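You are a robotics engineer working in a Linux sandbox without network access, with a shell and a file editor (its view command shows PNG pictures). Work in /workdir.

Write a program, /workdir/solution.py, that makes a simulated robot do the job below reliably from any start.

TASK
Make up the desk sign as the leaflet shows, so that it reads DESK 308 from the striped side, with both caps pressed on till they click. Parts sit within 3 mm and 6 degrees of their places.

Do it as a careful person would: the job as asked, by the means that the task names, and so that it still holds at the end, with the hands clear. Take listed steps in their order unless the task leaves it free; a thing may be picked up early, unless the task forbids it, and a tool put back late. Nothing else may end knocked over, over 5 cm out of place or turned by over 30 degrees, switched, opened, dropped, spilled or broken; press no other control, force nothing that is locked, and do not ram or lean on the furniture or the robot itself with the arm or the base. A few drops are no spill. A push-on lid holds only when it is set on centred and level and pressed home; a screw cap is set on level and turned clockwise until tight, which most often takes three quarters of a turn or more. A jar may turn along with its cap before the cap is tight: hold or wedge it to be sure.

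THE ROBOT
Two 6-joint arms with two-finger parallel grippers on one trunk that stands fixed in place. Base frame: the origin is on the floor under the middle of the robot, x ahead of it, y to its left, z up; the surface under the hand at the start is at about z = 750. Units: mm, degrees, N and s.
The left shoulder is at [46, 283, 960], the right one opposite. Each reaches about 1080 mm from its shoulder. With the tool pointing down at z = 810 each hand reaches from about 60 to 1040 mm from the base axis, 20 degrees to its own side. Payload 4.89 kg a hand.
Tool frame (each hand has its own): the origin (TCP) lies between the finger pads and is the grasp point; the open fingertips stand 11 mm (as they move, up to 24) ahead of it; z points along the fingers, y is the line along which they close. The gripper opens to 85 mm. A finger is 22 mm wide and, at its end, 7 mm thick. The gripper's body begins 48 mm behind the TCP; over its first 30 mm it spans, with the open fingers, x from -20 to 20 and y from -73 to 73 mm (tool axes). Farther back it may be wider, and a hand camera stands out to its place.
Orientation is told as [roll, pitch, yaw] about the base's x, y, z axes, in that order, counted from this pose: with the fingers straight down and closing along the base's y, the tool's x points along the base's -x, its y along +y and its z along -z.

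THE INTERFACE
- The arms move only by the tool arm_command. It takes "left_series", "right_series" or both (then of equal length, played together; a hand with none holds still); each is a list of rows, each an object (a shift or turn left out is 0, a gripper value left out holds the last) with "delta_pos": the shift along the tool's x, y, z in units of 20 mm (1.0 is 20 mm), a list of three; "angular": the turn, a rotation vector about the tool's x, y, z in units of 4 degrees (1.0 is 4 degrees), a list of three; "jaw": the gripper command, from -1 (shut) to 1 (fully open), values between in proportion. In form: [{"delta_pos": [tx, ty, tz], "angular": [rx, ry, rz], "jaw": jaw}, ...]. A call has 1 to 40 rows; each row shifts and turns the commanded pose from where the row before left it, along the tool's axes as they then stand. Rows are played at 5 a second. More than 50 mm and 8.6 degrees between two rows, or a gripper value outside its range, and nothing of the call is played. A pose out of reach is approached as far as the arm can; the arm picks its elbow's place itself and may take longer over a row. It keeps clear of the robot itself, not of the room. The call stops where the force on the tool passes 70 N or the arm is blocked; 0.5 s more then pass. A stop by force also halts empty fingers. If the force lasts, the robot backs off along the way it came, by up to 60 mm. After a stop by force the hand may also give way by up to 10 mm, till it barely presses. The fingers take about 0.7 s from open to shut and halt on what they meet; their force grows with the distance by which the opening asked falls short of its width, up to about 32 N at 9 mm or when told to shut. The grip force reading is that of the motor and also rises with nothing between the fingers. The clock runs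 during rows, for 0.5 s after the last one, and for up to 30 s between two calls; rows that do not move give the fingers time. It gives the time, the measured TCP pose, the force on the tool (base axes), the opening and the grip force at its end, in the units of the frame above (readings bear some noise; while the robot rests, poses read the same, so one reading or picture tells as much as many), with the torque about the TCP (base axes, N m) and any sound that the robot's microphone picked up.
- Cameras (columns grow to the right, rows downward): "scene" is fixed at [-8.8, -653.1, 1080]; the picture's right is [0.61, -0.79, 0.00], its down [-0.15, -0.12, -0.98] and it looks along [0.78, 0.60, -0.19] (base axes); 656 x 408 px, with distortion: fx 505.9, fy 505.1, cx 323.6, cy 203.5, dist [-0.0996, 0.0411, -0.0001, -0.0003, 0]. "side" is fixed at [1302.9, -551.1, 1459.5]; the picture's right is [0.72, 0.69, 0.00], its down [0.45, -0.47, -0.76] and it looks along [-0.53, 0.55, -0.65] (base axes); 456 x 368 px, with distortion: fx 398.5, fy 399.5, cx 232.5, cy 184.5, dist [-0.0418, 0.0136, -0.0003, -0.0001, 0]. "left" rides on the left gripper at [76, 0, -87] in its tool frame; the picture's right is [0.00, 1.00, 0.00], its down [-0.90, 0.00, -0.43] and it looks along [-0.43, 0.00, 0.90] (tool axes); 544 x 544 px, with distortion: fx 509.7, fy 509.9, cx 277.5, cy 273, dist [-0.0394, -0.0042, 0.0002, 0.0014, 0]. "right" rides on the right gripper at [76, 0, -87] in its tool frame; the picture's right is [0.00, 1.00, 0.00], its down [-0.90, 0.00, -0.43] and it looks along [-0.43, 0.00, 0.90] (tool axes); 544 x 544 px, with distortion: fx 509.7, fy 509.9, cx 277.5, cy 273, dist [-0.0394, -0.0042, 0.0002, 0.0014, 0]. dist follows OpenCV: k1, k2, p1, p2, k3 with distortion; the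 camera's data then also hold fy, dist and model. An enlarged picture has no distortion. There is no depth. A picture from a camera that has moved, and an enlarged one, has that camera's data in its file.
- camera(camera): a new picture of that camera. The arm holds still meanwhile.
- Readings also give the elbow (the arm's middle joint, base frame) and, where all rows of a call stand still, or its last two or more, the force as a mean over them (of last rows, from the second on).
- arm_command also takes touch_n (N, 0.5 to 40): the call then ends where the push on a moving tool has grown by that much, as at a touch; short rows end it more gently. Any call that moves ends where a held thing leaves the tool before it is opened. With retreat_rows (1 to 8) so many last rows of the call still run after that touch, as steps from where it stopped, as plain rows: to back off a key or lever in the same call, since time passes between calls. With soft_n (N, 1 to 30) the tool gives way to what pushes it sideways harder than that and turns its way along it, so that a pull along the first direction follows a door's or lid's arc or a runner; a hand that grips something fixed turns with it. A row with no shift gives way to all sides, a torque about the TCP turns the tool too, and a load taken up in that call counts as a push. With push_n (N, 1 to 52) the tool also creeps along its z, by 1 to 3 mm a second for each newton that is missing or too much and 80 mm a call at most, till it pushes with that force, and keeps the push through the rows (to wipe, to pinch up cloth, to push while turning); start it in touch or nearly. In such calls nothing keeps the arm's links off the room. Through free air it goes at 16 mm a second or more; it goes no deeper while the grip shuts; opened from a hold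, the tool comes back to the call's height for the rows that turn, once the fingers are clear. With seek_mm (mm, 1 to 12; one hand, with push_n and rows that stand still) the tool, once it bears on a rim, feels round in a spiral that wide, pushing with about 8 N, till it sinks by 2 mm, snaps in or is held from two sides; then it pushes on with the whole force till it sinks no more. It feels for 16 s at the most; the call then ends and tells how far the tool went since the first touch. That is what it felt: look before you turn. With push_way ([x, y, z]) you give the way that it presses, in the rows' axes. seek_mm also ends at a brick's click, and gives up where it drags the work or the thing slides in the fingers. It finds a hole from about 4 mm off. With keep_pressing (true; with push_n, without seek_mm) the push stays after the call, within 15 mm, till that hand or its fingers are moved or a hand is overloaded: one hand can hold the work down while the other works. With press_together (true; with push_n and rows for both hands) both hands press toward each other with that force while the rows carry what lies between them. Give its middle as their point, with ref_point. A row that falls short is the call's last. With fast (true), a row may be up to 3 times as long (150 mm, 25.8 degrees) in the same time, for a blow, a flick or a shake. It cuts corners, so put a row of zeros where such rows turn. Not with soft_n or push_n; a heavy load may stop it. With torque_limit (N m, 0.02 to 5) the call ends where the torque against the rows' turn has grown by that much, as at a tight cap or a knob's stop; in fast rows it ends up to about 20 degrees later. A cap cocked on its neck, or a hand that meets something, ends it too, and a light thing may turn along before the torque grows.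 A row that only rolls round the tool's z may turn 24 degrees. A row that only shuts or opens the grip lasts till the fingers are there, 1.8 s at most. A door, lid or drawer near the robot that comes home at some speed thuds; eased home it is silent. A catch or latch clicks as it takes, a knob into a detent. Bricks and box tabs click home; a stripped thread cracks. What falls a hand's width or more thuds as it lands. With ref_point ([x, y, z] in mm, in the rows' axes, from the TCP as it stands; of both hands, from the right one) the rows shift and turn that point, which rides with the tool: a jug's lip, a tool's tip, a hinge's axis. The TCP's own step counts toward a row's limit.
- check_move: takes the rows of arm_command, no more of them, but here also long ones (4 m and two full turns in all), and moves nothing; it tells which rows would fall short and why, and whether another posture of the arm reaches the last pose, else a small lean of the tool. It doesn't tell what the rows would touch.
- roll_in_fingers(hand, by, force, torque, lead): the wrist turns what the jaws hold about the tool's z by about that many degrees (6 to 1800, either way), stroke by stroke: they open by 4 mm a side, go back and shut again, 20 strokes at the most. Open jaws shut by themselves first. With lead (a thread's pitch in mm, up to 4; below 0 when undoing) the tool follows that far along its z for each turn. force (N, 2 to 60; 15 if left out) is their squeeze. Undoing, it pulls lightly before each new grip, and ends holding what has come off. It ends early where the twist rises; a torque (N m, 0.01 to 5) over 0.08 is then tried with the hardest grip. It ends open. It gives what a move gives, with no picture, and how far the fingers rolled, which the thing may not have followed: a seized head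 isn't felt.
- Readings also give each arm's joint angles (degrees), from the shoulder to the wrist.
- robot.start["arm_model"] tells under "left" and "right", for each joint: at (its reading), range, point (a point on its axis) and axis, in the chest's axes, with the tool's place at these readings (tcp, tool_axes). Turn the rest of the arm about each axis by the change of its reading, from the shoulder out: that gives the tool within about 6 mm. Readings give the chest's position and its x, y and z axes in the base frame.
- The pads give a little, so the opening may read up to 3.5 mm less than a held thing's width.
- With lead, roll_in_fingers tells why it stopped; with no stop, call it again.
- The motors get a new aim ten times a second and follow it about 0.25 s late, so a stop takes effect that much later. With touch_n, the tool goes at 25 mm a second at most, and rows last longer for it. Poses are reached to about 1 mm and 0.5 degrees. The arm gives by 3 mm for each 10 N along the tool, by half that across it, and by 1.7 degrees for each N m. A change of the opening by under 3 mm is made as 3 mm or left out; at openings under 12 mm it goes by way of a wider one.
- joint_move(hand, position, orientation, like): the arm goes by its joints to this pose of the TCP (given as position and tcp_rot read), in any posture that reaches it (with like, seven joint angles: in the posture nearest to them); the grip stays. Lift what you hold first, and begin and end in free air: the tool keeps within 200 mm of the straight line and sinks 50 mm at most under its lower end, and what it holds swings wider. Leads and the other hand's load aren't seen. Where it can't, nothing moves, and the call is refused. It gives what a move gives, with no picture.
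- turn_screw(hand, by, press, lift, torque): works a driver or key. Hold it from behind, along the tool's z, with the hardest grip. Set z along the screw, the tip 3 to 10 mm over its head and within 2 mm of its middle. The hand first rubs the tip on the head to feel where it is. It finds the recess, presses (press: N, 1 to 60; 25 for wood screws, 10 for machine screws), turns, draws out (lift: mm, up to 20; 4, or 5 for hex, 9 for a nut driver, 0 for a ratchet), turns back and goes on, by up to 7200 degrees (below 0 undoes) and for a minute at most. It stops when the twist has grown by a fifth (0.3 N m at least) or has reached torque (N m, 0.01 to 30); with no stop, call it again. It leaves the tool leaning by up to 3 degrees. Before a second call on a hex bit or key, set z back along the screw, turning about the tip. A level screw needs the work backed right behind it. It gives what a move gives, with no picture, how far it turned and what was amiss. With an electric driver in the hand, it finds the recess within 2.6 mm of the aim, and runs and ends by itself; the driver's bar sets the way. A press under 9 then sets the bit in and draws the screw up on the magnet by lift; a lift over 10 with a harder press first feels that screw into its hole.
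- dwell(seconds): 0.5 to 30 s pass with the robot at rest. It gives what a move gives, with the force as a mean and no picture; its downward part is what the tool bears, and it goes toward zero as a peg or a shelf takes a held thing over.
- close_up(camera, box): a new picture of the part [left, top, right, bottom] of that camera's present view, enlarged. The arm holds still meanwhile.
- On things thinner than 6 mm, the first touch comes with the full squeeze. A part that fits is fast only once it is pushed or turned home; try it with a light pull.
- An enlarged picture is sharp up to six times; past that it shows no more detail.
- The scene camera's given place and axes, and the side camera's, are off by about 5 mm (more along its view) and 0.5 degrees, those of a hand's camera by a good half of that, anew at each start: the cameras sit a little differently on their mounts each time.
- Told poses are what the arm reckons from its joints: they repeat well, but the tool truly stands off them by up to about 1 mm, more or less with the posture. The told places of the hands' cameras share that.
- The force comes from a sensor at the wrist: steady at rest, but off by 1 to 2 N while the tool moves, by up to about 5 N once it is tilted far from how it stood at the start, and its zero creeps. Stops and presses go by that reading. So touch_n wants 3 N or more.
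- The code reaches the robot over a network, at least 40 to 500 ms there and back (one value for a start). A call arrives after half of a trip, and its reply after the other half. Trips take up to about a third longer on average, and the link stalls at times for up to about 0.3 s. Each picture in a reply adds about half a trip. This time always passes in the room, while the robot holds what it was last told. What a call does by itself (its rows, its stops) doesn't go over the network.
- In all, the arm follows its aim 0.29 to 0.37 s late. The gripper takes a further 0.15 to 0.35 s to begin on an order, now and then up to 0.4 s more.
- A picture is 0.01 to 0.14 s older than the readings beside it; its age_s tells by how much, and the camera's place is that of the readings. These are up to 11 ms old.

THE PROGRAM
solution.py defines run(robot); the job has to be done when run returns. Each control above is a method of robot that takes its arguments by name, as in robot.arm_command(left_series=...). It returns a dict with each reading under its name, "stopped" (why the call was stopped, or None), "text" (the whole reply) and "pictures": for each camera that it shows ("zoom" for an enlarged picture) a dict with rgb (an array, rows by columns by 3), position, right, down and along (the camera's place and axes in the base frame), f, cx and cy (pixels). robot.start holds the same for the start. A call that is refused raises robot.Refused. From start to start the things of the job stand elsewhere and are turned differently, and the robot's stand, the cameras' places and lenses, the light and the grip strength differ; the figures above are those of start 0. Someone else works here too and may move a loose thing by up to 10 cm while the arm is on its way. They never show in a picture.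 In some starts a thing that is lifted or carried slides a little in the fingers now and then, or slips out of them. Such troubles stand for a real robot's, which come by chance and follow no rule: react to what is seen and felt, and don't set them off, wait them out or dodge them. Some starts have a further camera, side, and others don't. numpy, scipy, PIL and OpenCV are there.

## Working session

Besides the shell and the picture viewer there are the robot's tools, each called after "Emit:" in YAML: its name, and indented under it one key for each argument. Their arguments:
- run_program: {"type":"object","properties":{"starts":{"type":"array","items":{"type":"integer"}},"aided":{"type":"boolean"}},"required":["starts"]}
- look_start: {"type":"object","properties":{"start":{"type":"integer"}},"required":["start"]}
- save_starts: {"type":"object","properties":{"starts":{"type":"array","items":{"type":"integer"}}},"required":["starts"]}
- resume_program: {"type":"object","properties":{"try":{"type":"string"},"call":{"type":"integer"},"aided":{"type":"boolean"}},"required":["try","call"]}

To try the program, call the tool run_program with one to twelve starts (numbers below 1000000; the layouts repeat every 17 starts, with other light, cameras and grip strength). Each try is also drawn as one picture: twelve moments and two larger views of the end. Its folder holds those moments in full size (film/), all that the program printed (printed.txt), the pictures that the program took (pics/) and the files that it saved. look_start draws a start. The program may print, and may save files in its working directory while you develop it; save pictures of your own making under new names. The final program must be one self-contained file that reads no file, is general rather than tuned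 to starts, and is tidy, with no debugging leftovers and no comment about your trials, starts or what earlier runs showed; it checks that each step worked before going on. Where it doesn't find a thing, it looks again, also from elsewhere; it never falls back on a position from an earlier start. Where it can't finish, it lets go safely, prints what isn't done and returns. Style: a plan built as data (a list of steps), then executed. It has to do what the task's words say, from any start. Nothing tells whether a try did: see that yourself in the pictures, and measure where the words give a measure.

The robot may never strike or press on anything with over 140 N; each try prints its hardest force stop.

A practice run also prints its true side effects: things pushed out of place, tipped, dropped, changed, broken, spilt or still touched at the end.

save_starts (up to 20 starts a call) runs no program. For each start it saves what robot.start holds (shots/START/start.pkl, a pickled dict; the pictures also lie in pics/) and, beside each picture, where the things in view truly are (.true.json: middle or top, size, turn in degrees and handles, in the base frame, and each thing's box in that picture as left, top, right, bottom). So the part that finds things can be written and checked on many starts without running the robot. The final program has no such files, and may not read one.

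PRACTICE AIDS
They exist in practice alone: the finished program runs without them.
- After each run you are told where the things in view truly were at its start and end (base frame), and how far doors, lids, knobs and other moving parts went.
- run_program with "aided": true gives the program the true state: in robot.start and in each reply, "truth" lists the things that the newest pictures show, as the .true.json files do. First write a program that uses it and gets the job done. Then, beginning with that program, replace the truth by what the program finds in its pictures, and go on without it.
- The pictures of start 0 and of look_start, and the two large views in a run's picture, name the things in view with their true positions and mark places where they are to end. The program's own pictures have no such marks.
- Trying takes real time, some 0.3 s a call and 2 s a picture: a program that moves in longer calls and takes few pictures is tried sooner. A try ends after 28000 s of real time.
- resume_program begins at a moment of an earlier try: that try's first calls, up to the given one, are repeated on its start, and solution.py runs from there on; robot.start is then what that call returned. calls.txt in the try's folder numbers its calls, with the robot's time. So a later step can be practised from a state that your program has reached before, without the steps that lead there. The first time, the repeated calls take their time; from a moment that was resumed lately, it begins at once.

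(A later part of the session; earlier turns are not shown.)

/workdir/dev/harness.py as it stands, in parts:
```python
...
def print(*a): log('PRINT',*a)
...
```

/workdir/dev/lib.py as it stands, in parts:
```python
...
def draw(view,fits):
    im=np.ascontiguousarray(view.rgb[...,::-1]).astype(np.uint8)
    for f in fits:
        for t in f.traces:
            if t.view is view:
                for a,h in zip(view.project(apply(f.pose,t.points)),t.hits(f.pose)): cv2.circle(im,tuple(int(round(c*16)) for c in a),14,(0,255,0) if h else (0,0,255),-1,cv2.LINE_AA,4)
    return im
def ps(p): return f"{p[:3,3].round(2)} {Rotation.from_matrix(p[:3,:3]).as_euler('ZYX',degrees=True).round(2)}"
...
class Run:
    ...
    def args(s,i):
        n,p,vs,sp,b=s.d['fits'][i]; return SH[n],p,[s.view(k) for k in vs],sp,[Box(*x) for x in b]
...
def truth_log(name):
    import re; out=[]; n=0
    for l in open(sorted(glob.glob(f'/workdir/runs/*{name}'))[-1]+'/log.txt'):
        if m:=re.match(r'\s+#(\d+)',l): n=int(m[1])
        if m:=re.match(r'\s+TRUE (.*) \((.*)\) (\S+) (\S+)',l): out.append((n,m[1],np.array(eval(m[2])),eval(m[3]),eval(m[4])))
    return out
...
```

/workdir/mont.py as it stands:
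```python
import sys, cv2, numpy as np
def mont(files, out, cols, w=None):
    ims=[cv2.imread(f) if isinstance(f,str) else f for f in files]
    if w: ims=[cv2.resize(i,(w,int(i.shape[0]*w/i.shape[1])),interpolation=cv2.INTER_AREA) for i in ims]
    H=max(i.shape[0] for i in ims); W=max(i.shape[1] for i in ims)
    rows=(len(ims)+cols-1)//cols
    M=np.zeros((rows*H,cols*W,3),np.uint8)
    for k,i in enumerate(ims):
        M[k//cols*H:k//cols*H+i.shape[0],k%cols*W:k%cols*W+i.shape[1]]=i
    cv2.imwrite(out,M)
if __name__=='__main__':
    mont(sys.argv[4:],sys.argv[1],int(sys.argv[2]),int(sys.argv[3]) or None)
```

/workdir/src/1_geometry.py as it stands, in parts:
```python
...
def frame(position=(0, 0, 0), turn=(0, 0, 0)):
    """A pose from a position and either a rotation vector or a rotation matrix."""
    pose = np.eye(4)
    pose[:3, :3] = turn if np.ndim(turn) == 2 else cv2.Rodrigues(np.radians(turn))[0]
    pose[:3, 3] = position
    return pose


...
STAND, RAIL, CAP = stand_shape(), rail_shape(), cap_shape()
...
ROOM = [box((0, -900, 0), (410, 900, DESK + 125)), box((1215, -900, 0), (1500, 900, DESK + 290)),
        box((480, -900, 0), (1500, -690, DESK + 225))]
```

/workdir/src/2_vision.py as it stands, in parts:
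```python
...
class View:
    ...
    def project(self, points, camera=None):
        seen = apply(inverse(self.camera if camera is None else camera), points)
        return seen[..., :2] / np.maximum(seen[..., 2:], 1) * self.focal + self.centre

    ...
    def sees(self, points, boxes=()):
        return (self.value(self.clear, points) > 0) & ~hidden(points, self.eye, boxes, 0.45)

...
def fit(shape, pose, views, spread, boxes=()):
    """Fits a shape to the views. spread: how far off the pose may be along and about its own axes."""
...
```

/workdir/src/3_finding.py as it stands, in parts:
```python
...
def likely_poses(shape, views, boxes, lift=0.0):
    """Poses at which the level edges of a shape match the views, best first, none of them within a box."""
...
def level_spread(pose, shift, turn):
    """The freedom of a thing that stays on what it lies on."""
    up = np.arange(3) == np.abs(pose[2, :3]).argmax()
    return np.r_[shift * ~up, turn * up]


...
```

```bash
cd /workdir && cat dev/lib.py dev/harness.py dev/x_drop.py dev/lg dev/nt dev/ed.py; ls dev runs | tr '\n' ' '; ls runs/026_start70 | head; ls runs/026_start70/pics | wc -l
```

```text
import glob,json,pickle,sys,os
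sys.path.insert(0,'/workdir')
from mont import mont
for f in sorted(glob.glob('/workdir/src/[0-9]*.py')): exec(compile(open(f).read(),f,'exec'),globals())
np.set_printoptions(suppress=True,precision=2,linewidth=200)
def loadpic(path):
    j=json.load(open(path[:-4]+'.json')); j['rgb']=cv2.imread(path)[...,::-1]; return j
def draw(view,fits):
    im=np.ascontiguousarray(view.rgb[...,::-1]).astype(np.uint8)
    for f in fits:
        for t in f.traces:
            if t.view is view:
                for a,h in zip(view.project(apply(f.pose,t.points)),t.hits(f.pose)): cv2.circle(im,tuple(int(round(c*16)) for c in a),14,(0,255,0) if h else (0,0,255),-1,cv2.LINE_AA,4)
    return im
def ps(p): return f"{p[:3,3].round(2)} {Rotation.from_matrix(p[:3,:3]).as_euler('ZYX',degrees=True).round(2)}"
def load_survey(s):
    d=pickle.load(open(sorted(glob.glob(f'/workdir/runs/*_start{s}/survey.pkl'))[-1],'rb'))
    M={'left':np.eye(4),'right':np.eye(4)}; T={}
    vs=[]
    for v in d['views']:
        w=View(v['pic'],M[v['side']],placed(gripper_boxes(v['opening']),v['pose'])); w.side=v['side']; vs.append(w)
        for t in (v['truth'] or [])+d['truth']: T[(t['name'],tuple(t['centre']))]=t
    return vs,M,list(T.values())
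NAMES={'word tile':'DESK','number three tile':'3','number zero tile':'0','number eight tile':'8','number five tile':'5','number six tile':'6','top rail':'rail','post cap':'cap'}
def truth_things(T):
    th=[]
    for t in T:
        P=frame(t['centre'],t['yaw']*Z)
        if t['name'] in NAMES: th.append(Thing(shape_of(NAMES[t['name']]),shifted(P,-.25*Z*(t['name']=='post cap')),NAMES[t['name']]))
        if t['name']=='sign stand': th.append(Thing(STAND,shifted(P,-45*Z),'stand'))
        if t['name']=='word tile': th.append(Thing(list(BLOCK_SLOTS)[0],shifted(P,-34*Z),'block'))
        if t['name']=='number zero tile': th.append(Thing(list(BLOCK_SLOTS)[1],P@frame((-55,0,-34)),'block'))
    return th
def fake_hands(s=0):
    class R: pass
    r=R(); r.start=pickle.load(open(f'/workdir/shots/{s}/start.pkl','rb'))
    return [Hand(r,'left'),Hand(r,'right')]
def lean(p): return round(np.degrees(np.arccos(min(1,-p[2,2]))))
SH={'STAND':STAND,'RAIL':RAIL,'CAP':CAP,'WORD':WORD_TILE,'DIGIT':DIGIT_TILE}
class Run:
    def __init__(s,name):
        s.dir=sorted(glob.glob(f'/workdir/runs/*{name}'))[-1]; s.d=pickle.load(open(s.dir+'/dump.pkl','rb'))
        fs=sorted(glob.glob(s.dir+'/pics/*zoom.png'),key=lambda f:int(os.path.basename(f).split('_')[0])); s.meta={v['n']:(v,f) for v,f in zip(s.d['views'],fs)}; s.M=s.d['mounts']
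    def view(s,n):
        v,f=s.meta[n]; w=View({**v['pic'],'rgb':cv2.imread(f)[...,::-1]},s.M[v['side']],placed(gripper_boxes(v['opening']),v['pose'])); w.n=n; w.side=v['side']; w.tool=v['pose']; w.load=v['load']; return w
    def args(s,i):
        n,p,vs,sp,b=s.d['fits'][i]; return SH[n],p,[s.view(k) for k in vs],sp,[Box(*x) for x in b]
def surveys(name):
    r=Run(name); return [[r.view(n) for n in g] for g in sorted(set(tuple(f[2]) for f in r.d['fits'] if len(f[2])>=12))]
def truth_log(name):
    import re; out=[]; n=0
    for l in open(sorted(glob.glob(f'/workdir/runs/*{name}'))[-1]+'/log.txt'):
        if m:=re.match(r'\s+#(\d+)',l): n=int(m[1])
        if m:=re.match(r'\s+TRUE (.*) \((.*)\) (\S+) (\S+)',l): out.append((n,m[1],np.array(eval(m[2])),eval(m[3]),eval(m[4])))
    return out
def fake_leaflet(s,T):
    t=[(t['centre'],t['yaw']) for t in T if 'leaf' in t['name']]
    c,y=t[0] if t else {2:((1152,246,883),-90),10:((1146,330,883),-85),16:((1135,340,883),-88)}[s]
    return Thing(Shape([box((-232,-6,-150),(232,150,152))]),frame(c,y*Z)@frame(-30*Y,-25*X),'leaflet')
def examines(name):
    """(label, position, view numbers, fit numbers, result line, truth of loose things at the time)"""
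    import re; out=[]; cur=None; T={}
    for l in open(sorted(glob.glob(f'/workdir/runs/*{name}'))[-1]+'/log.txt'):
        if m:=re.match(r'\s+TRUE (.*) \((.*)\) (\S+) (\S+)',l): T.setdefault(m[1],[]).append((np.array(eval(m[2])),eval(m[3]),eval(m[4])))
        if m:=re.match(r'>> examine <(\w*) (\w*) \[([^\]]*)\]',l): cur=dict(label=m[2],pos=np.array(m[3].split(),float),views=[],fits=[])
        elif cur and (m:=re.match(r'\s+#(\d+) PIC',l)): cur['views'].append(int(m[1]))
        elif cur and (m:=re.match(r'\s+fit(\d+)',l)): cur['fits'].append(int(m[1]))
        elif cur and l.startswith('<< examine'):
            cur['res']=re.sub(r'\s+',' ',l[11:]); c=[(norm(t[0]-cur['pos']),k,t) for k,v in T.items() if 'tile' in k or 'cap' in k or 'rail' in k for t in v[-(2 if 'cap' in k else 1):]]
            cur['true']=min(c,key=lambda x:x[0]); out.append(cur); cur=None
    return out
# ---- dev harness (not part of the final program) ----
import warnings; warnings.filterwarnings('ignore',message='Gimbal')
import sys, time, pickle, traceback, os
np.set_printoptions(suppress=True, precision=1, linewidth=200)
_LOG=open('log.txt','w',buffering=1)
def log(*a): _LOG.write(' '.join(map(str,a))+'\n')
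def print(*a): log('PRINT',*a)
def ps(p): return f"{p[:3,3].round(1)}{Rotation.from_matrix(p[:3,:3]).as_euler('ZYX',degrees=True).round(1)}"
_S=dict(n=0,truth={},job=None,views=[],clock=0,notes=[])
def note(*a):
    log('NOTE',*a); _S['notes'].append(f"{_S['clock']:.0f}s "+' '.join(map(str,a)))
class Proxy:
    def __init__(s,r): s.r=r; s.start=r.start; s.Refused=r.Refused
    def tr(s,r):
        T=r.get('truth') or []
        for t in T:
            k=(tuple(t['centre']),t.get('yaw'),t.get('tilt'))
            old=_S['truth'].setdefault(t['name'],[])
            if k not in old[-2:]:
                old.append(k); log('      TRUE',t['name'],*k)
    def arm_command(s,**k):
        _S['n']+=1
        r=s.r.arm_command(**k); side='left' if 'left_series' in k else 'right'; rows=k[side+'_series']; _S['clock']=r['clock']; _S['text']=r['text']
        o={a:b for a,b in k.items() if 'series' not in a and a!='push_way'}
        log(f"    #{_S['n']} t{r['clock']} {side[0]} n{len(rows)}",o or '',rows[0].get('jaw',''),r[side+'_position'],r[side+'_tcp_rot'],'F',r[side+'_wrist_force'],'w',r[side+'_gripper_width'],r[side+'_grip_force'],(r['stopped'] or '')[:70],r.get('heard') or '')
        if r.get('heard') and r['heard']!='snap': note('heard',r['heard'])
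        s.tr(r); return r
    def close_up(s,**k):
        _S['n']+=1
        r=s.r.close_up(**k); _S['pic']=r['pictures']['zoom']; s.tr(r); return r
    def __getattr__(s,n): return getattr(s.r,n)
_look=Hand.look
def look(self,*a,**k):
    v=_look(self,*a,**k); v.n=_S['n']; log(f"    #{v.n} PIC {self.side} f{v.focal:.0f}")
    _S['views'].append(dict(n=v.n,side=self.side,pic={a:b for a,b in _S['pic'].items() if a!='rgb'},pose=self.pose,opening=self.opening,load=None if not self.load else (self.load.label,self.load.pose)))
    return v
Hand.look=look
_names={STAND:'STAND',RAIL:'RAIL',CAP:'CAP',WORD_TILE:'WORD',DIGIT_TILE:'DIGIT'}
_fit=fit; _S['fits']=[]
def fit(shape,pose,views,spread,boxes=()):
    f=_fit(shape,pose,views,spread,boxes); d=inverse(pose)@f.pose
    log(f"   fit{len(_S['fits'])}",_names.get(shape,'BLOCK'),[v.n for v in views][:4],ps(f.pose),'d',d[:3,3],turn_of(d),f'sup {f.support:.2f} {f.weakest:.2f} n',sum(len(t.points) for t in f.traces))
    _S['fits'].append((_names.get(shape,'BLOCK'),pose,[v.n for v in views],spread,[tuple(b) for b in boxes]))
    return f
def _show(a):
    if isinstance(a,Thing): return f'<{_names.get(a.shape,"")} {a.label} {ps(a.pose)}>'
    if isinstance(a,Step): return a.name
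    if isinstance(a,Hand): return a.side
    if isinstance(a,Move): return f'move({a.hand.side} grip {ps(a.grip)} to {a.end is not None and ps(a.end)})'
    if isinstance(a,np.ndarray) and a.shape==(4,4): return ps(a)
    if isinstance(a,(bool,np.bool_,float,int)): return str(a)
    return ''
def _wrap(name):
    f=getattr(Job,name)
    def g(self,*a,**k):
        _S['job']=self; log('>>',name,*map(_show,a)); t=time.process_time()
        try: r=f(self,*a,**k)
        except Trouble as e:
            if not hasattr(e,'seen'): e.seen=1; note('TROUBLE in',name,e)
            raise
        log('<<',name,_show(r),*(map(_show,a) if name=='examine' else ()),f'cpu {time.process_time()-t:.1f}')
        if name=='survey':
            for t in self.things: log('   thing',_show(t),t.shape.half)
            for h in self.hands: log('   mount',h.mount[:3,3],turn_of(h.mount))
        if name in ('set_down','hand_over','drag'): note(name)
        return r
    setattr(Job,name,g)
for _n in ('survey','examine','pick','insert','sits','press','set_down','advance','unload','regauge','inspect','lower','show','hand_over','drag','grasp'):
    if hasattr(Job,_n): _wrap(_n)
_run=run
def run(robot):
    try: _run(Proxy(robot))
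    except Exception: note('CRASH',traceback.format_exc())
    j=_S['job']
    pickle.dump(dict(views=_S['views'],fits=_S['fits'],mounts={h.side:h.mount for h in j.hands}),open('dump.pkl','wb'))
    open('notes.txt','w').write('\n'.join(_S['notes']+[f"END {_S['clock']}s undone {len(j.undone())}"])+'\n')
# experiment: let parts fall on the way, to exercise the recovery
_insert0=Job.insert; _dropped=set(); _rng=[None]
DROP_P=0.6
def insert(self,hand,step,end):
    if _rng[0] is None: _rng[0]=np.random.default_rng(int(np.asarray(hand.robot.start['pictures']['left']['rgb']).sum()))
    r=_rng[0]
    if step not in _dropped:
        _dropped.add(step)
        if r.random()<DROP_P:
            goal=end@inverse(hand.load.pose); u=r.random()
            hover=shifted(goal,(105-step.seat[2]+hand.load.shape.half[2])*Z)
            if u<0.5:
                pose=shifted(hand.aim,r.normal(0,6,3)*(1,1,0)+r.uniform(0,70)*Z)
                hand.move(hand.arm.raised(turned(pose,r.normal(0,9,3),pose[:3,3]),0))
            else:
                if u<0.8: pose=shifted(hover,(hand.pose[:3,3]-hover[:3,3])*(1,1,0)*r.uniform(0.2,1))
                elif u<0.94: pose=shifted(hover,goal[:3,1]*np.copysign(55,-goal[:3,1]@self.stand.pose[:3,1]))
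                else: pose=shifted(hover,r.normal(0,5,3)*(1,1,0))
                self.go(hand,hand.arm.raised(pose,DESK+120))
            hand.open(hand.opening+14); hand.follow([],settle=8)
            note('DROP',step.part,pose[:3,3].round())
            raise Trouble('dropped for test')
    _insert0(self,hand,step,end)
Job.insert=insert
TRIES=10
def work(self):
    for step in PLAN:
        ok=self.carry_out(step)
        note('STEP',step.part,'ok' if ok else 'FAILED')
        if not ok and step.part=='rail': break
    self.unload(); self.park(self.hands)
Job.work=work
#!/bin/bash
# lg run from to [grep -v pattern]
f=/workdir/runs/$1/log.txt
grep -n '' $f | sed -n "$2,$3p" | sed -e 's/stopped in row/STOP/' -e 's/(\(right\|left\) hand): the force on the tool chan.*/touch/' -e 's/  */ /g' -e "s/'//g" -e 's/\. / /g' -e 's/\.\]/]/g' -e 's/\[ /[/g' -e 's/, / /g'| grep -v "${4:-XXXX}" | cut -c1-${W:-150}
#!/bin/bash
for d in /workdir/runs/$1_start*; do echo "== ${d##*start}"; grep -v "dropped for test\|heard thud\|STEP .* ok\|^  *[\^~]*$\|^    \|in g$\|in run$\|in work$\|in attempt$" $d/notes.txt | sed -e 's/TROUBLE in //; s/the //g; s/File "[^"]*", //; s/Traceback.*//; s/\. / /g' | tr '\n' '|' | cut -c1-${W:-1100}; echo; done
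def sub(p,a,b,new):
    s=open(p).read(); i=s.index(a); j=s.index(b,i) if b else len(s); open(p,'w').write(s[:i]+new+s[j:])
def rep(p,a,b):
    s=open(p).read(); assert a in s,a; open(p,'w').write(s.replace(a,b))
G,V,F,M,P,J=['/workdir/src/'+n+'.py' for n in ('1_geometry','2_vision','3_finding','4_motion','5_planning','6_job')]
dev: base0.py cands.pkl clouds.pkl e1.py e2.py e3.py e4.py e5.py e6.py e7.py e8.py e9.py ed.py glyphs.pkl handshape.py harness.py lg lib.py m2.py m3.py meas.py nt ortho.py p_survey.py showfit.py smoke.py t1.py t10.py t11.py t12.py t13.py t14.py t15.py t16.py t17.py t18.py t19.py t2.py t20.py t21.py t22.py t23.py t24.py t25.py t26.py t27.py t28.py t3.py t4.py t5.py t6.py t7.py t8.py t9.py x_drop.py x_insert.py x_rail.py  runs: 002_start0 003_start0 004_start0 005_start0 006_start0 007_start0 008_start0 009_start0 010_start0 011_start0 012_start17 013_start0 014_start1 014_start2 014_start3 014_start4 014_start5 014_start6 014_start7 014_start8 014_start9 015_start0 015_start10 015_start11 015_start12 015_start13 015_start14 015_start15 015_start16 016_start17 016_start18 016_start21 017_start17 017_start18 017_start21 017_start24 018_start24 019_start17 020_start0 020_start19 020_start20 020_start22 020_start23 020_start25 020_start26 020_start27 021_start28 021_start29 021_start30 021_start31 021_start32 021_start33 021_start35 021_start38 022_start28 022_start29 022_start30 022_start31 022_start32 022_start33 022_start35 022_start38 023_start40 023_start43 023_start46 023_start47 024_start51 024_start52 024_start53 024_start54 024_start55 024_start56 024_start57 024_start58 024_start59 024_start60 024_start61 024_start62 025_start62 025_start68 025_start70 025_start71 025_start73 025_start74 025_start75 025_start76 025_start77 025_start78 026_start62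 026_start68 026_start70 026_start71 026_start73 026_start74 026_start75 026_start78 calls.txt
dump.pkl
film
film.png
log.txt
notes.txt
pics
printed.txt
solution.py
870
```

```bash
cd /workdir && du -sh runs/026_start70/pics; df -h /workdir | tail -1; cat dev/showfit.py mont.py; grep -n "NOTE" runs/026_start70/log.txt | cut -c1-120 | tail -32
```

```text
146M	runs/026_start70/pics
/dev/vda        252G  2.9G   79G   4% /
from lib import *
ims=[]
for a in sys.argv[1:]:
    r,ii=a.split(':'); r=Run(r)
    for i in ii.split(','):
        if i[0]=='p': ims.append(draw(r.view(int(i[1:])),[])); continue
        A=r.args(int(i)); f=fit(*A); print(ps(f.pose),round(f.support,2),round(f.weakest,2),[round(t.hits(f.pose).mean(),2) for t in f.traces])
        ims+=[draw(v,[f]) for v in A[2]]
mont(ims,'/workdir/pics/m1.png',min(len(ims),3 if len(ims) in (3,5,6,9) else 4),440)
import sys, cv2, numpy as np
def mont(files, out, cols, w=None):
    ims=[cv2.imread(f) if isinstance(f,str) else f for f in files]
    if w: ims=[cv2.resize(i,(w,int(i.shape[0]*w/i.shape[1])),interpolation=cv2.INTER_AREA) for i in ims]
    H=max(i.shape[0] for i in ims); W=max(i.shape[1] for i in ims)
    rows=(len(ims)+cols-1)//cols
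    M=np.zeros((rows*H,cols*W,3),np.uint8)
    for k,i in enumerate(ims):
        M[k//cols*H:k//cols*H+i.shape[0],k%cols*W:k%cols*W+i.shape[1]]=i
    cv2.imwrite(out,M)
if __name__=='__main__':
    mont(sys.argv[4:],sys.argv[1],int(sys.argv[2]),int(sys.argv[3]) or None)
426:NOTE heard thud
429:NOTE DROP 3 [ 861. -240.  897.]
430:NOTE TROUBLE in insert dropped for test
607:NOTE hand_over
759:NOTE STEP 3 ok
791:NOTE heard thud
795:NOTE DROP 0 [815.  72. 896.]
796:NOTE TROUBLE in insert dropped for test
947:NOTE set_down
987:NOTE TROUBLE in grasp the tile did not come between the fingers
1170:NOTE hand_over
1214:NOTE STEP 0 ok
1250:NOTE DROP 8 [851. 291. 830.]
1251:NOTE TROUBLE in insert dropped for test
1409:NOTE TROUBLE in grasp the 8 tile is not where it was
1414:NOTE heard thud
1418:NOTE TROUBLE in set_down the right arm was stopped on its way
1424:NOTE TROUBLE in set_down the 8 tile slipped out of the fingers
1593:NOTE hand_over
1639:NOTE STEP 8 ok
1673:NOTE DROP rail [951. -60. 877.]
1674:NOTE TROUBLE in insert dropped for test
1774:NOTE TROUBLE in advance the rail is not where it was
1874:NOTE TROUBLE in advance the rail is not where it was
1967:NOTE TROUBLE in advance the rail is not where it was
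2060:NOTE TROUBLE in advance the rail is not where it was
2151:NOTE TROUBLE in advance the rail is not where it was
2246:NOTE TROUBLE in advance the rail is not where it was
2339:NOTE TROUBLE in advance the rail is not where it was
2430:NOTE TROUBLE in advance the rail is not where it was
2526:NOTE TROUBLE in advance the rail is not where it was
2528:NOTE STEP rail FAILED
```

```bash
cd /workdir && mkdir -p keep && for d in runs/026_start*; do cp -r $d/pics keep/$(basename $d); done; dev/lg 026_start70 1672 1775 '#\|BLOCK\|STAND' | cut -c1-140; dev/lg 026_start70 1850 1875 '#\|BLOCK\|STAND\|thing\|mount'
```

```text
1673:NOTE DROP rail [951 -60 877]
1674:NOTE TROUBLE in insert dropped for test
1675:PRINT the top rail on the posts: dropped for test
1676:>> unload
1677:<< unload cpu 0.0
1678:>> survey
1724: fit494 RAIL [748 750 752 754] [965.9 -54.6 752.8][99.7 0 0 ] d [-1.2 -3.8 -4.2] [0 0 -0.3] sup 0.47 0.29 n 1415
1725: fit495 RAIL [748 750 752 754] [1115.4 -171 757.6][90.1 0 0 ] d [4.8 4.8 0.6] [0 0 2.1] sup 0.30 0.19 n 1144
1726: fit496 RAIL [748 750 752 754] [1114.3 -433.1 758.4][89.8 0 0 ] d [1.1 5.7 1.4] [0 0 -2.2] sup 0.29 0.18 n 850
1727: fit497 RAIL [748 750 752 754] [886 -316.1 750.3][104.6 0 0 ] d [0.8 -4.4 -6.7] [0 0 -1.4] sup 0.24 0.12 n 1038
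1728: fit498 RAIL [748 750 752 754] [1117.2 -317 755.3][94 0 0] d [0.4 -5.3 -1.7] [0 0 -2] sup 0.31 0.25 n 898
1729: fit499 RAIL [748 750 752 754] [964.6 -53.9 766.9][94 4.1 -0.2] d [-2.2 -16.5 -2.1] [-0.1 4.1 -4 ] sup 0.45 0.41 n 1447
1730: fit500 RAIL [748 750 752 754] [1114.9 -171.1 758 ][89.9 0.2 0 ] d [-0.6 -14.9 -11 ] [0 0.2 1.9] sup 0.31 0.20 n 1142
1731: fit501 RAIL [748 750 752 754] [1113.4 -331.2 759.5][93.4 -3.1 0.1] d [-12.5 -18.5 -9.5] [0.1 -3.1 -0.6] sup 0.32 0.28 n 883
1732: fit502 RAIL [748 750 752 754] [1116.6 -422.8 756.3][92.3 -2.3 -0 ] d [-6.8 -14.6 -12.7] [0 -2.3 2.3] sup 0.30 0.17 n 858
1733: fit503 RAIL [748 750 752 754] [1114.1 -194.6 758.8][91.7 -1.5 -0 ] d [-0.6 -14.1 -10.2] [0 -1.5 1.7] sup 0.28 0.12 n 1080
1734: fit504 CAP [748 750 752 754] [1157.9 -546.2 757.8][0 0 0] d [2.2 -0.4 0 ] [0 0 0] sup 0.28 0.14 n 210
1735: fit505 CAP [748 750 752 754] [1046.2 661.1 757.8][0 0 0] d [3.6 4.6 0 ] [0 0 0] sup 0.23 0.11 n 87
1736: fit506 CAP [748 750 752 754] [1145.9 -67.6 757.8][0 0 0] d [-1.4 6.2 0 ] [0 0 0] sup 0.38 0.32 n 411
1737: fit507 CAP [748 750 752 754] [783.5 -315.9 757.8][0 0 0] d [0.1 0.1 0 ] [0 0 0] sup 0.97 0.97 n 488
1738: fit508 CAP [748 750 752 754] [1097.7 -206.7 757.8][0 0 0] d [-0.4 -0.2 0 ] [0 0 0] sup 0.88 0.87 n 280
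1739: fit509 CAP [748 750 752 754] [820.5 252.7 757.8][0 0 0] d [6.9 -5 0 ] [0 0 0] sup 0.48 0.36 n 150
1740: fit510 CAP [748 750 752 754] [797 171.3 757.8][0 0 0] d [6.5 -5.3 0 ] [0 0 0] sup 0.43 0.31 n 161
1741:<< survey cpu 18.7
1742: thing < leaflet [1122.2 250.6 883 ][-90 0 -25]> [229.9 78 151 ]
1743: thing < block [909.7 -318.1 750 ][104.7 0 0 ]> [105 24 9]
1744: thing <DIGIT 6 [890.8 -245.6 784 ][-75.3 0 0 ]> [18 2.5 28 ]
1745: thing < block [835.1 233.4 750 ][74.6 0 0 ]> [85 24 9]
1746: thing <DIGIT 5 [835.1 233.4 784 ][-105.4 0 0 ]> [18 2.5 28 ]
1747: thing <RAIL rail [964.6 -53.9 766.9][94 4.1 -0.2]> [118 8 7]
1748: thing <CAP cap [783.5 -315.9 757.8][0 0 0]> [7.8 7.8 7.8]
1749: thing <CAP cap [1097.7 -206.7 757.8][0 0 0]> [7.8 7.8 7.8]
1750: mount [-1.9 -0.9 -4.6] [0 -0.4 0.1]
1751: mount [2.3 1.7 -4.6] [0.2 -0.1 -0 ]
1752:>> inspect the top rail on the posts 
1759: fit512 RAIL [779 781] [781.8 -68.7 825.5][45 -0.4 -0.1] d [0.7 -1.3 0.5] [-0.1 -0.4 -0.8] sup 0.16 0.10 n 369
1760: fit513 RAIL [779 781] [782.2 -68.2 831.7][45.7 0.2 -1 ] d [1.4 -1.3 -4.3] [-1 0.2 -0.1] sup 0.25 0.16 n 371
1761:<< inspect False cpu 0.3
1762:>> advance the top rail on the posts
1763:>> examine <RAIL rail [964.6 -53.9 766.9][94 4.1 -0.2]>
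1771: fit514 RAIL [784 786 788] [971.5 -53.8 762.4][98.3 1.5 -2.6] d [-0.1 -6.9 -4.6] [-2.6 -2.7 4.3] sup 0.29 0.26 n 681
1772: fit515 RAIL [784 786 788] [967.6 -54.1 766.9][95.5 4.2 91 ] d [-0.4 -0.1 3 ] [1.1 1.5 -0.1] sup 0.33 0.25 n 680
1773:<< examine False <RAIL rail [964.6 -53.9 766.9][94 4.1 -0.2]> cpu 0.4
1774:NOTE TROUBLE in advance the rail is not where it was
1775:PRINT the top rail on the posts: the rail is not where it was
1852:>> inspect the top rail on the posts 
1859: fit549 RAIL [822 824] [781.7 -69.3 822.8][45.4 0.5 -0.3] d [0.3 -1.7 -2.2] [-0.3 0.5 -0.4] sup 0.14 0.07 n 349
1860: fit550 RAIL [822 824] [778.3 -71.5 832.9][46.4 -1.4 0.3] d [-3.6 -0.9 -3.1] [0.3 -1.4 0.6] sup 0.25 0.19 n 381
1861:<< inspect False cpu 0.4
1862:>> advance the top rail on the posts
1863:>> examine <RAIL rail [779.9 -91.5 773.8][46.2 -3.1 -0 ]>
1871: fit551 RAIL [827 829 831] [783.5 -91.8 772 ][44.2 -2.2 2.2] d [2.2 -2.8 -1.9] [2.1 0.9 -2.1] sup 0.32 0.23 n 390
1872: fit552 RAIL [827 829 831] [783.9 -91.8 774.2][46.1 -1.1 88.2] d [2.6 0.3 3.2] [-1.8 -0 -2 ] sup 0.28 0.22 n 362
1873:<< examine False <RAIL rail [779.9 -91.5 773.8][46.2 -3.1 -0 ]> cpu 0.4
1874:NOTE TROUBLE in advance the rail is not where it was
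1875:PRINT the top rail on the posts: the rail is not where it was
```

```bash
cd /workdir/dev && python3 showfit.py 026_start70:514,p748,p762,p772
```

```text
[971.52 -53.8  762.39] [98.34  1.53 -2.58] 0.29 0.26 [np.float64(0.23), np.float64(0.37), np.float64(0.28)]Traceback (most recent call last):
  File "/workdir/dev/showfit.py", line 6, in <module>
    if i[0]=='p': ims.append(draw(r.view(int(i[1:])),[])); continue
                                  ~~~~~~^^^^^^^^^^^^
  File "/workdir/dev/lib.py", line 45, in view
    v,f=s.meta[n]; w=View({**v['pic'],'rgb':cv2.imread(f)[...,::-1]},s.M[v['side']],placed(gripper_boxes(v['opening']),v['pose'])); w.n=n; w.side=v['side']; w.tool=v['pose']; w.load=v['load']; return w
        ~~~~~~^^^
KeyError: 762
```

View /workdir/pics/m1.png

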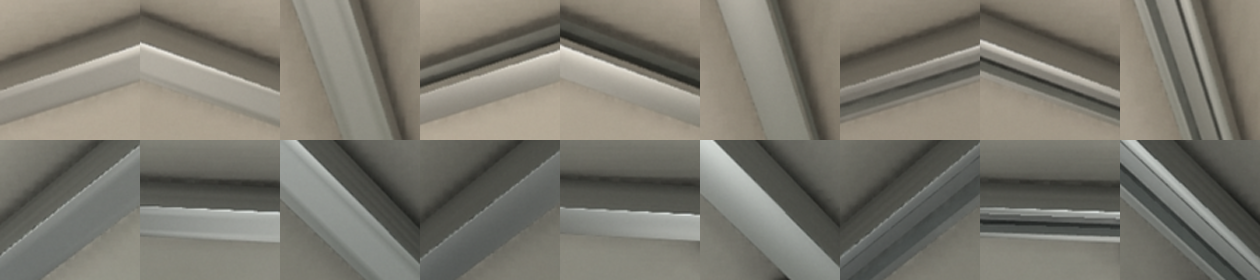

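```bash
cd /workdir/dev && sed -i "s#fs=sorted(glob.glob(s.dir+'/pics/\*zoom.png')#fs=sorted(glob.glob(s.dir+'/pics/*zoom.png') or glob.glob(s.dir.replace('runs','keep')+'/*zoom.png')#" lib.py && python3 -c "
from lib import *
r=Run('026_start70'); print(r.d['fits'][494][2])" && python3 showfit.py 026_start70:514,p748,p760
```

```text
[748, 750, 752, 754, 756, 758, 760, 764, 766, 768, 770, 772, 774, 776]
[971.52 -53.8  762.39] [98.34  1.53 -2.58] 0.29 0.26 [np.float64(0.23), np.float64(0.37), np.float64(0.28)]
```

View /workdir/pics/m1.png

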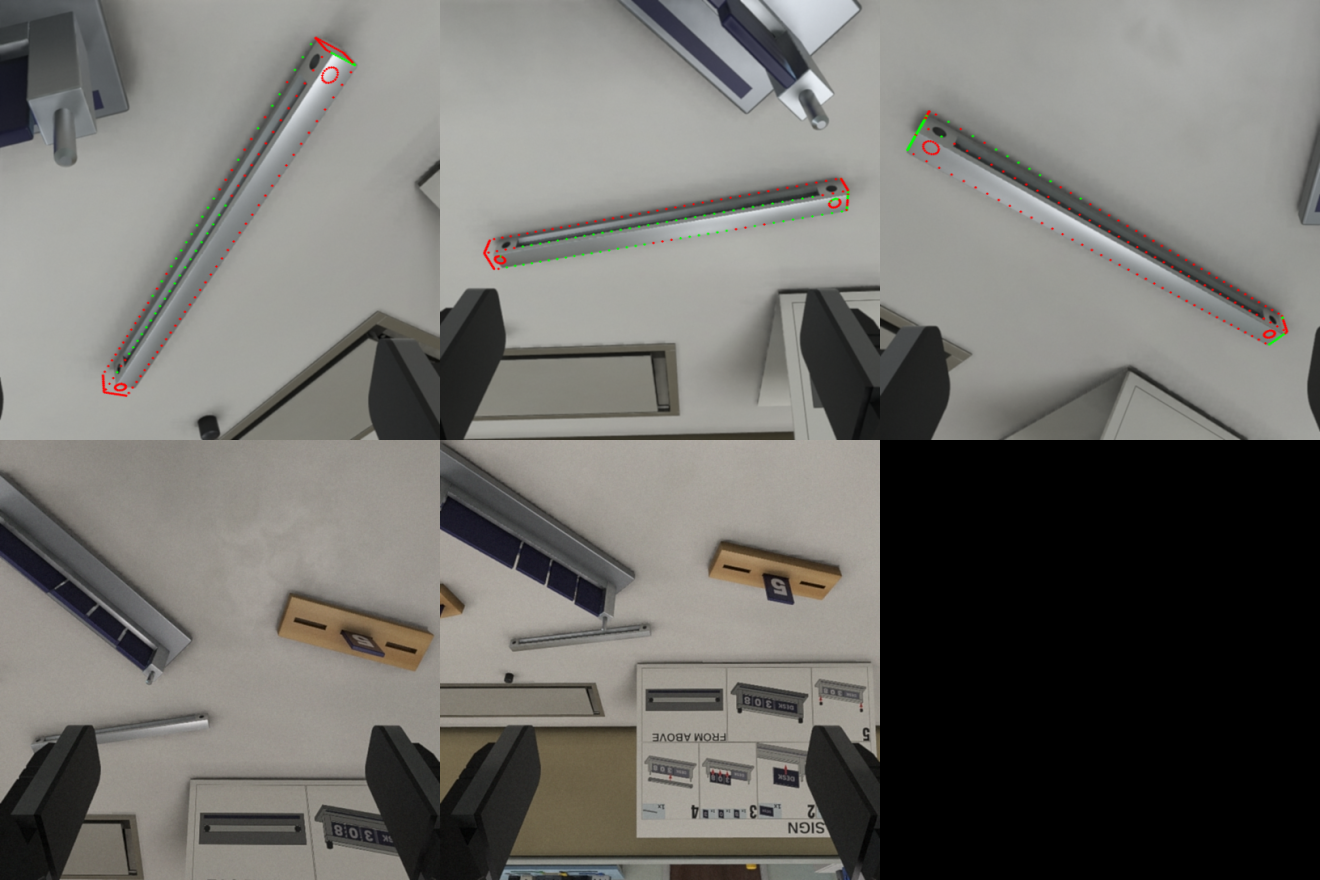

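```bash
cd /workdir/dev && grep "TRUE top rail" ../runs/026_start70/log.txt | tail -2; grep -n "TRUE top rail" ../runs/026_start73/log.txt | tail -8; cat > t29.py <<'E'
from lib import *
r=Run('026_start70')
T=[t for t in truth_log('026_start70') if t[1]=='top rail'][-1]
for vs in (r.args(494)[2], r.args(514)[2]):
  for roll in (0,90):
    P=frame(T[2],T[3]*Z)@frame(turn=roll*X)
    for sp in (level_spread(P,4,2),(4,4,2,2,1,2)):
        f=fit(RAIL,P,vs,sp,r.args(494)[4]); print(len(vs),roll,ps(f.pose),round(f.support,2),round(f.weakest,2))
  print([ps(p) for p in likely_poses(RAIL,vs,ROOM+r.args(494)[4],7)])
E
python3 t29.py; grep -n NOTE ../runs/026_start73/log.txt | cut -c1-100 | tail -30
```

```text
      TRUE top rail (952.0, -55.0, 857.0) -80.0 9
      TRUE top rail (975.0, -52.0, 758.0) -80.0 90
10:      TRUE top rail (769.0, -57.0, 757.0) 2.0 0
1766:      TRUE top rail (769.0, -58.0, 787.0) 2.0 0
1770:      TRUE top rail (822.0, 6.0, 862.0) -1.0 0
1774:      TRUE top rail (822.0, 6.0, 769.0) -1.0 0
1877:      TRUE top rail (816.0, -14.0, 758.0) -3.0 90
14 0 [975.68 -52.67 758.  ] [-80.32   0.     0.  ] 0.53 0.49
14 0 [976.03 -52.53 757.6 ] [-80.35   0.03  -0.41] 0.54 0.5
14 90 [975.45 -52.65 758.  ] [-80.24   0.    90.  ] 0.67 0.66
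14 90 [976.45 -52.54 757.09] [-80.17   0.04  93.62] 0.7 0.67
['[962. -54. 757.] [100.   0.   0.]', '[1120. -178.  757.] [88.  0.  0.]', '[1120. -436.  757.] [92.  0.  0.]', '[ 882. -318.  757.] [106.   0.   0.]', '[1112. -316.  757.] [96.  0.  0.]']
3 0 [975.39 -53.16 758.  ] [-80.86   0.     0.  ] 0.35 0.32
3 0 [975.27 -53.1  758.87] [-80.61  -0.05   2.78] 0.39 0.35
3 90 [976.19 -52.76 758.  ] [-80.36   0.    90.  ] 0.67 0.66
3 90 [976.07 -52.78 758.29] [-80.35  -0.01  90.56] 0.67 0.65
['[964. -56. 757.] [100.   0.   0.]', '[1112.  -92.  757.] [88.  0.  0.]', '[1110. -176.  757.] [84.  0.  0.]', '[926. -72. 757.] [122.   0.   0.]', '[1058.   38.  757.] [176.   0.   0.]']
402:NOTE TROUBLE in insert dropped for test
526:NOTE TROUBLE in drag the tile cannot be got at where it is
677:NOTE set_down
752:NOTE hand_over
798:NOTE STEP 3 ok
831:NOTE DROP 0 [704. 204. 853.]
832:NOTE TROUBLE in insert dropped for test
977:NOTE TROUBLE in grasp the fingers did not close on the 0 tile
1117:NOTE TROUBLE in grasp the fingers did not close on the 0 tile
1285:NOTE hand_over
1328:NOTE STEP 0 ok
1362:NOTE DROP 8 [766. 300. 897.]
1363:NOTE TROUBLE in insert dropped for test
1503:NOTE heard thud
1505:NOTE TROUBLE in show the 8 tile slipped out of the fingers
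1689:NOTE hand_over
1738:NOTE STEP 8 ok
1772:NOTE heard thud
1776:NOTE DROP rail [823.   6. 881.]
1777:NOTE TROUBLE in insert dropped for test
1880:NOTE drag
1894:NOTE TROUBLE in advance the rail is not where it was
1990:NOTE TROUBLE in advance the rail was not found
2098:NOTE TROUBLE in advance the rail is not where it was
2199:NOTE TROUBLE in advance the rail is not where it was
2295:NOTE TROUBLE in advance the rail is not where it was
2401:NOTE TROUBLE in advance the rail is not where it was
2513:NOTE TROUBLE in advance the rail is not where it was
2612:NOTE TROUBLE in advance the rail was not found
2614:NOTE STEP rail FAILED
```

```bash
cd /workdir/dev && ./lg 026_start73 1855 2098 '#\|BLOCK\|STAND\|thing\|mount\|CAP' | cut -c1-130 | awk 'NR<=22 || NR>38' | head -50
```

```text
1856: fit514 RAIL [847 849] [845.4 32.4 822.6][-1.6 -0.4 -0.2] d [-0.6 -1.3 -2.4] [-0.2 -0.4 -0.4] sup 0.25 0.20 n 369
1857: fit515 RAIL [847 849] [846.2 32.1 807.2][-1.9 -1 1.2] d [0.2 -1.6 -28.8] [1.2 -1 -0.6] sup 0.23 0.15 n 221
1858:<< inspect False cpu 0.4
1859:>> advance the top rail on the posts
1860:>> examine <RAIL rail [822.8 5.7 768.4][178.7 -0 0 ]>
1868: fit516 RAIL [852 854 856] [822.3 5.7 769.1][178.8 -0.1 0.6] d [0.5 -0 0.8] [0.6 -0.1 0.1] sup 0.88 0.84 n 402
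1869: fit517 RAIL [852 854 856] [822.2 4.8 768.6][178.9 -0.3 90 ] d [0.6 0.2 -0.9] [0 0.2 0.3] sup 0.50 0.48 n 417
1870:<< examine True <RAIL rail [822.3 5.7 769.1][178.8 -0 0 ]> cpu 0.4
1871:>> drag <RAIL rail [822.3 5.7 769.1][178.8 -0 0 ]>
1877: TRUE top rail (816.0 -14.0 758.0) -3.0 90
1879:<< drag cpu 1.3
1880:NOTE drag
1881:<< advance cpu 19.1
1882:>> advance the top rail on the posts
1883:>> examine <RAIL rail [799.3 -49.7 769.1][178.8 -0 0 ]>
1891: fit518 RAIL [865 867 869] [799.5 -52.8 767.2][177.5 -1.1 -0.3] d [-0.2 3.1 -1.9] [-0.3 -1.1 -1.3] sup 0.05 0.01 n 620
1892: fit519 RAIL [865 867 869] [800.4 -50.4 764.4][178.2 -1.9 90.7] d [-1 -4.7 -0.6] [0.7 -0.6 1.9] sup 0.05 0.01 n 645
1893:<< examine False <RAIL rail [799.3 -49.7 769.1][178.8 -0 0 ]> cpu 0.4
1894:NOTE TROUBLE in advance the rail is not where it was
1895:PRINT the top rail on the posts: the rail is not where it was
1896:>> unload
1897:<< unload cpu 0.0
1955: fit545 RAIL [873 875 877 879] [795.8 24.5 821.6][-179.2 -4.4 -0.1] d [0.5 -6.5 -14.4] [-0 -4.4 2.8] sup 0.31 0.24 n 1020
1956: fit546 RAIL [873 875 877 879] [845.7 23.3 821.6][0.3 2.3 -0 ] d [9.7 -8.7 -14.4] [-0 2.3 0.3] sup 0.30 0.20 n 1135
1957: fit547 RAIL [873 875 877 879] [986.9 283 820.8][81.1 0.4 0 ] d [5 -14.3 -15.2] [0 0.4 -0.9] sup 0.36 0.35 n 1090
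1958: fit548 RAIL [873 875 877 879] [997.1 289 815.7][89.5 -7.5 -0.4] d [7.9 -8.3 -20.3] [-0 -7.5 5.5] sup 0.39 0.35 n 1003
1959: fit549 RAIL [873 875 877 879] [991.2 297.4 828.1][79.3 -3.9 -0.1] d [-14.9 -17.3 -7.9] [-0 -3.9 3.3] sup 0.36 0.33 n 1014
1970:<< survey cpu 27.9
1980:>> inspect the top rail on the posts 
1986: fit561 RAIL [902 904] [845.2 32.2 823.2][-1.2 -0 1.8] d [-0.8 -1.5 -1.8] [1.8 -0 0.1] sup 0.26 0.19 n 367
1987: fit562 RAIL [902 904] [847 31.4 808.6][-1.9 -1 3 ] d [1 -2.3 -27.4] [3 -1 -0.6] sup 0.26 0.19 n 232
1988:<< inspect False cpu 0.3
1989:>> advance the top rail on the posts
1990:NOTE TROUBLE in advance the rail was not found
1991:PRINT the top rail on the posts: the rail was not found
1992:>> unload
1993:<< unload cpu 0.0
1994:>> survey
2034: fit572 RAIL [907 909 911 913] [813.1 -7.4 755.4][1.1 0 0 ] d [3.1 -1.4 -1.6] [0 0 1.1] sup 0.31 0.26 n 1320
2035: fit573 RAIL [907 909 911 913] [435.1 -160.4 756.4][90 0 0] d [-2.4 -3.1 -0.6] [0 0 -0] sup 0.53 0.11 n 495
2036: fit574 RAIL [907 909 911 913] [435.1 -190.3 756.6][90 0 0] d [1.7 -3.1 -0.4] [0 0 0] sup 0.55 0.14 n 466
2037: fit575 RAIL [907 909 911 913] [1068.2 -118.6 756.6][90.2 0 0 ] d [3.3 1.9 -0.4] [0 0 2.2] sup 0.24 0.17 n 1348
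2038: fit576 RAIL [907 909 911 913] [1068.4 -381.9 756.8][90 0 0] d [2.2 3.6 -0.2] [0 0 -2] sup 0.22 0.11 n 982
2039: fit577 RAIL [907 909 911 913] [836.6 1 762.7][177.9 3.7 -0 ] d [-0.7 3 -6.3] [-0 3.7 -0.1] sup 0.35 0.19 n 1131
2040: fit578 RAIL [907 909 911 913] [812.3 1.8 760.8][-2.4 -2.4 0 ] d [2.3 1.8 -8.2] [-0 -2.4 -2.4] sup 0.37 0.20 n 1302
2041: fit579 RAIL [907 909 911 913] [435.1 -189.3 756.5][90 0.2 0 ] d [0.7 -3.1 -12.5] [0 0.2 0 ] sup 0.55 0.14 n 467
2042: fit580 RAIL [907 909 911 913] [435.1 -160.1 756.4][90 0 0] d [1.9 -3.1 -12.6] [0 0 -0] sup 0.53 0.12 n 497
2043: fit581 RAIL [907 909 911 913] [435.1 -124 756.2][90 0.3 0 ] d [6 -3.1 -12.8] [0 0.3 -0 ] sup 0.51 0.14 n 565
2044: fit582 RAIL [907 909 911 913] [836.5 6.4 770.2][-179.6 0.2 0 ] d [-15 13.1 -15.8] [0 0.2 2.4] sup 0.39 0.37 n 1365
2045: fit583 RAIL [907 909 911 913] [435.4 549.2 770.7][89.3 -22.6 0.1] d [3.2 12.6 -15.3] [-0 -22.6 -0.7] sup 0.51 0.14 n 228
```

```bash
cd /workdir/dev && cat > t29.py <<'E'
from lib import *
r=Run('026_start73')
T=[t for t in truth_log('026_start73') if t[1]=='top rail'][-1]
ims=[]
for k in (545,572):
  vs,B=r.args(k)[2],r.args(k)[4]
  for roll in (0,90):
    P=frame(T[2],T[3]*Z)@frame(turn=roll*X)
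    f=fit(RAIL,P,vs,level_spread(P,4,2),B); print(len(vs),roll,ps(f.pose),round(f.support,2),round(f.weakest,2))
  print([ps(p) for p in likely_poses(RAIL,vs,ROOM+B,7)])
for v in vs:
    c=v.project(P[:3,3]).astype(int); im=np.pad(draw(v,[]),((200,200),(200,200),(0,0)))
    if v.sees(P[None,:3,3],B)[0]: ims.append(im[c[1]+70:c[1]+330,c[0]+70:c[0]+330])
mont(ims[:8],'/workdir/pics/m1.png',4,340)
E
python3 t29.py
```

```text
14 0 [816.16 -14.86 758.  ] [-3.31  0.    0.  ] 0.41 0.4
14 90 [816.06 -13.98 758.  ] [-3.44  0.   90.  ] 0.65 0.58
['[808.  -6. 757.] [0. 0. 0.]', '[1070. -124.  757.] [88.  0.  0.]', '[1072. -386.  757.] [92.  0.  0.]', '[1068. -176.  757.] [90.  0.  0.]', '[1068. -232.  757.] [90.  0.  0.]']
14 0 [816.41 -14.01 758.  ] [-3.79  0.    0.  ] 0.44 0.42
14 90 [816.29 -13.97 758.  ] [-3.44  0.   90.  ] 0.67 0.62
['[810.  -6. 757.] [0. 0. 0.]', '[ 432. -158.  757.] [90.  0.  0.]', '[ 432. -192.  757.] [90.  0.  0.]', '[1070. -122.  757.] [88.  0.  0.]', '[1072. -384.  757.] [92.  0.  0.]']
```

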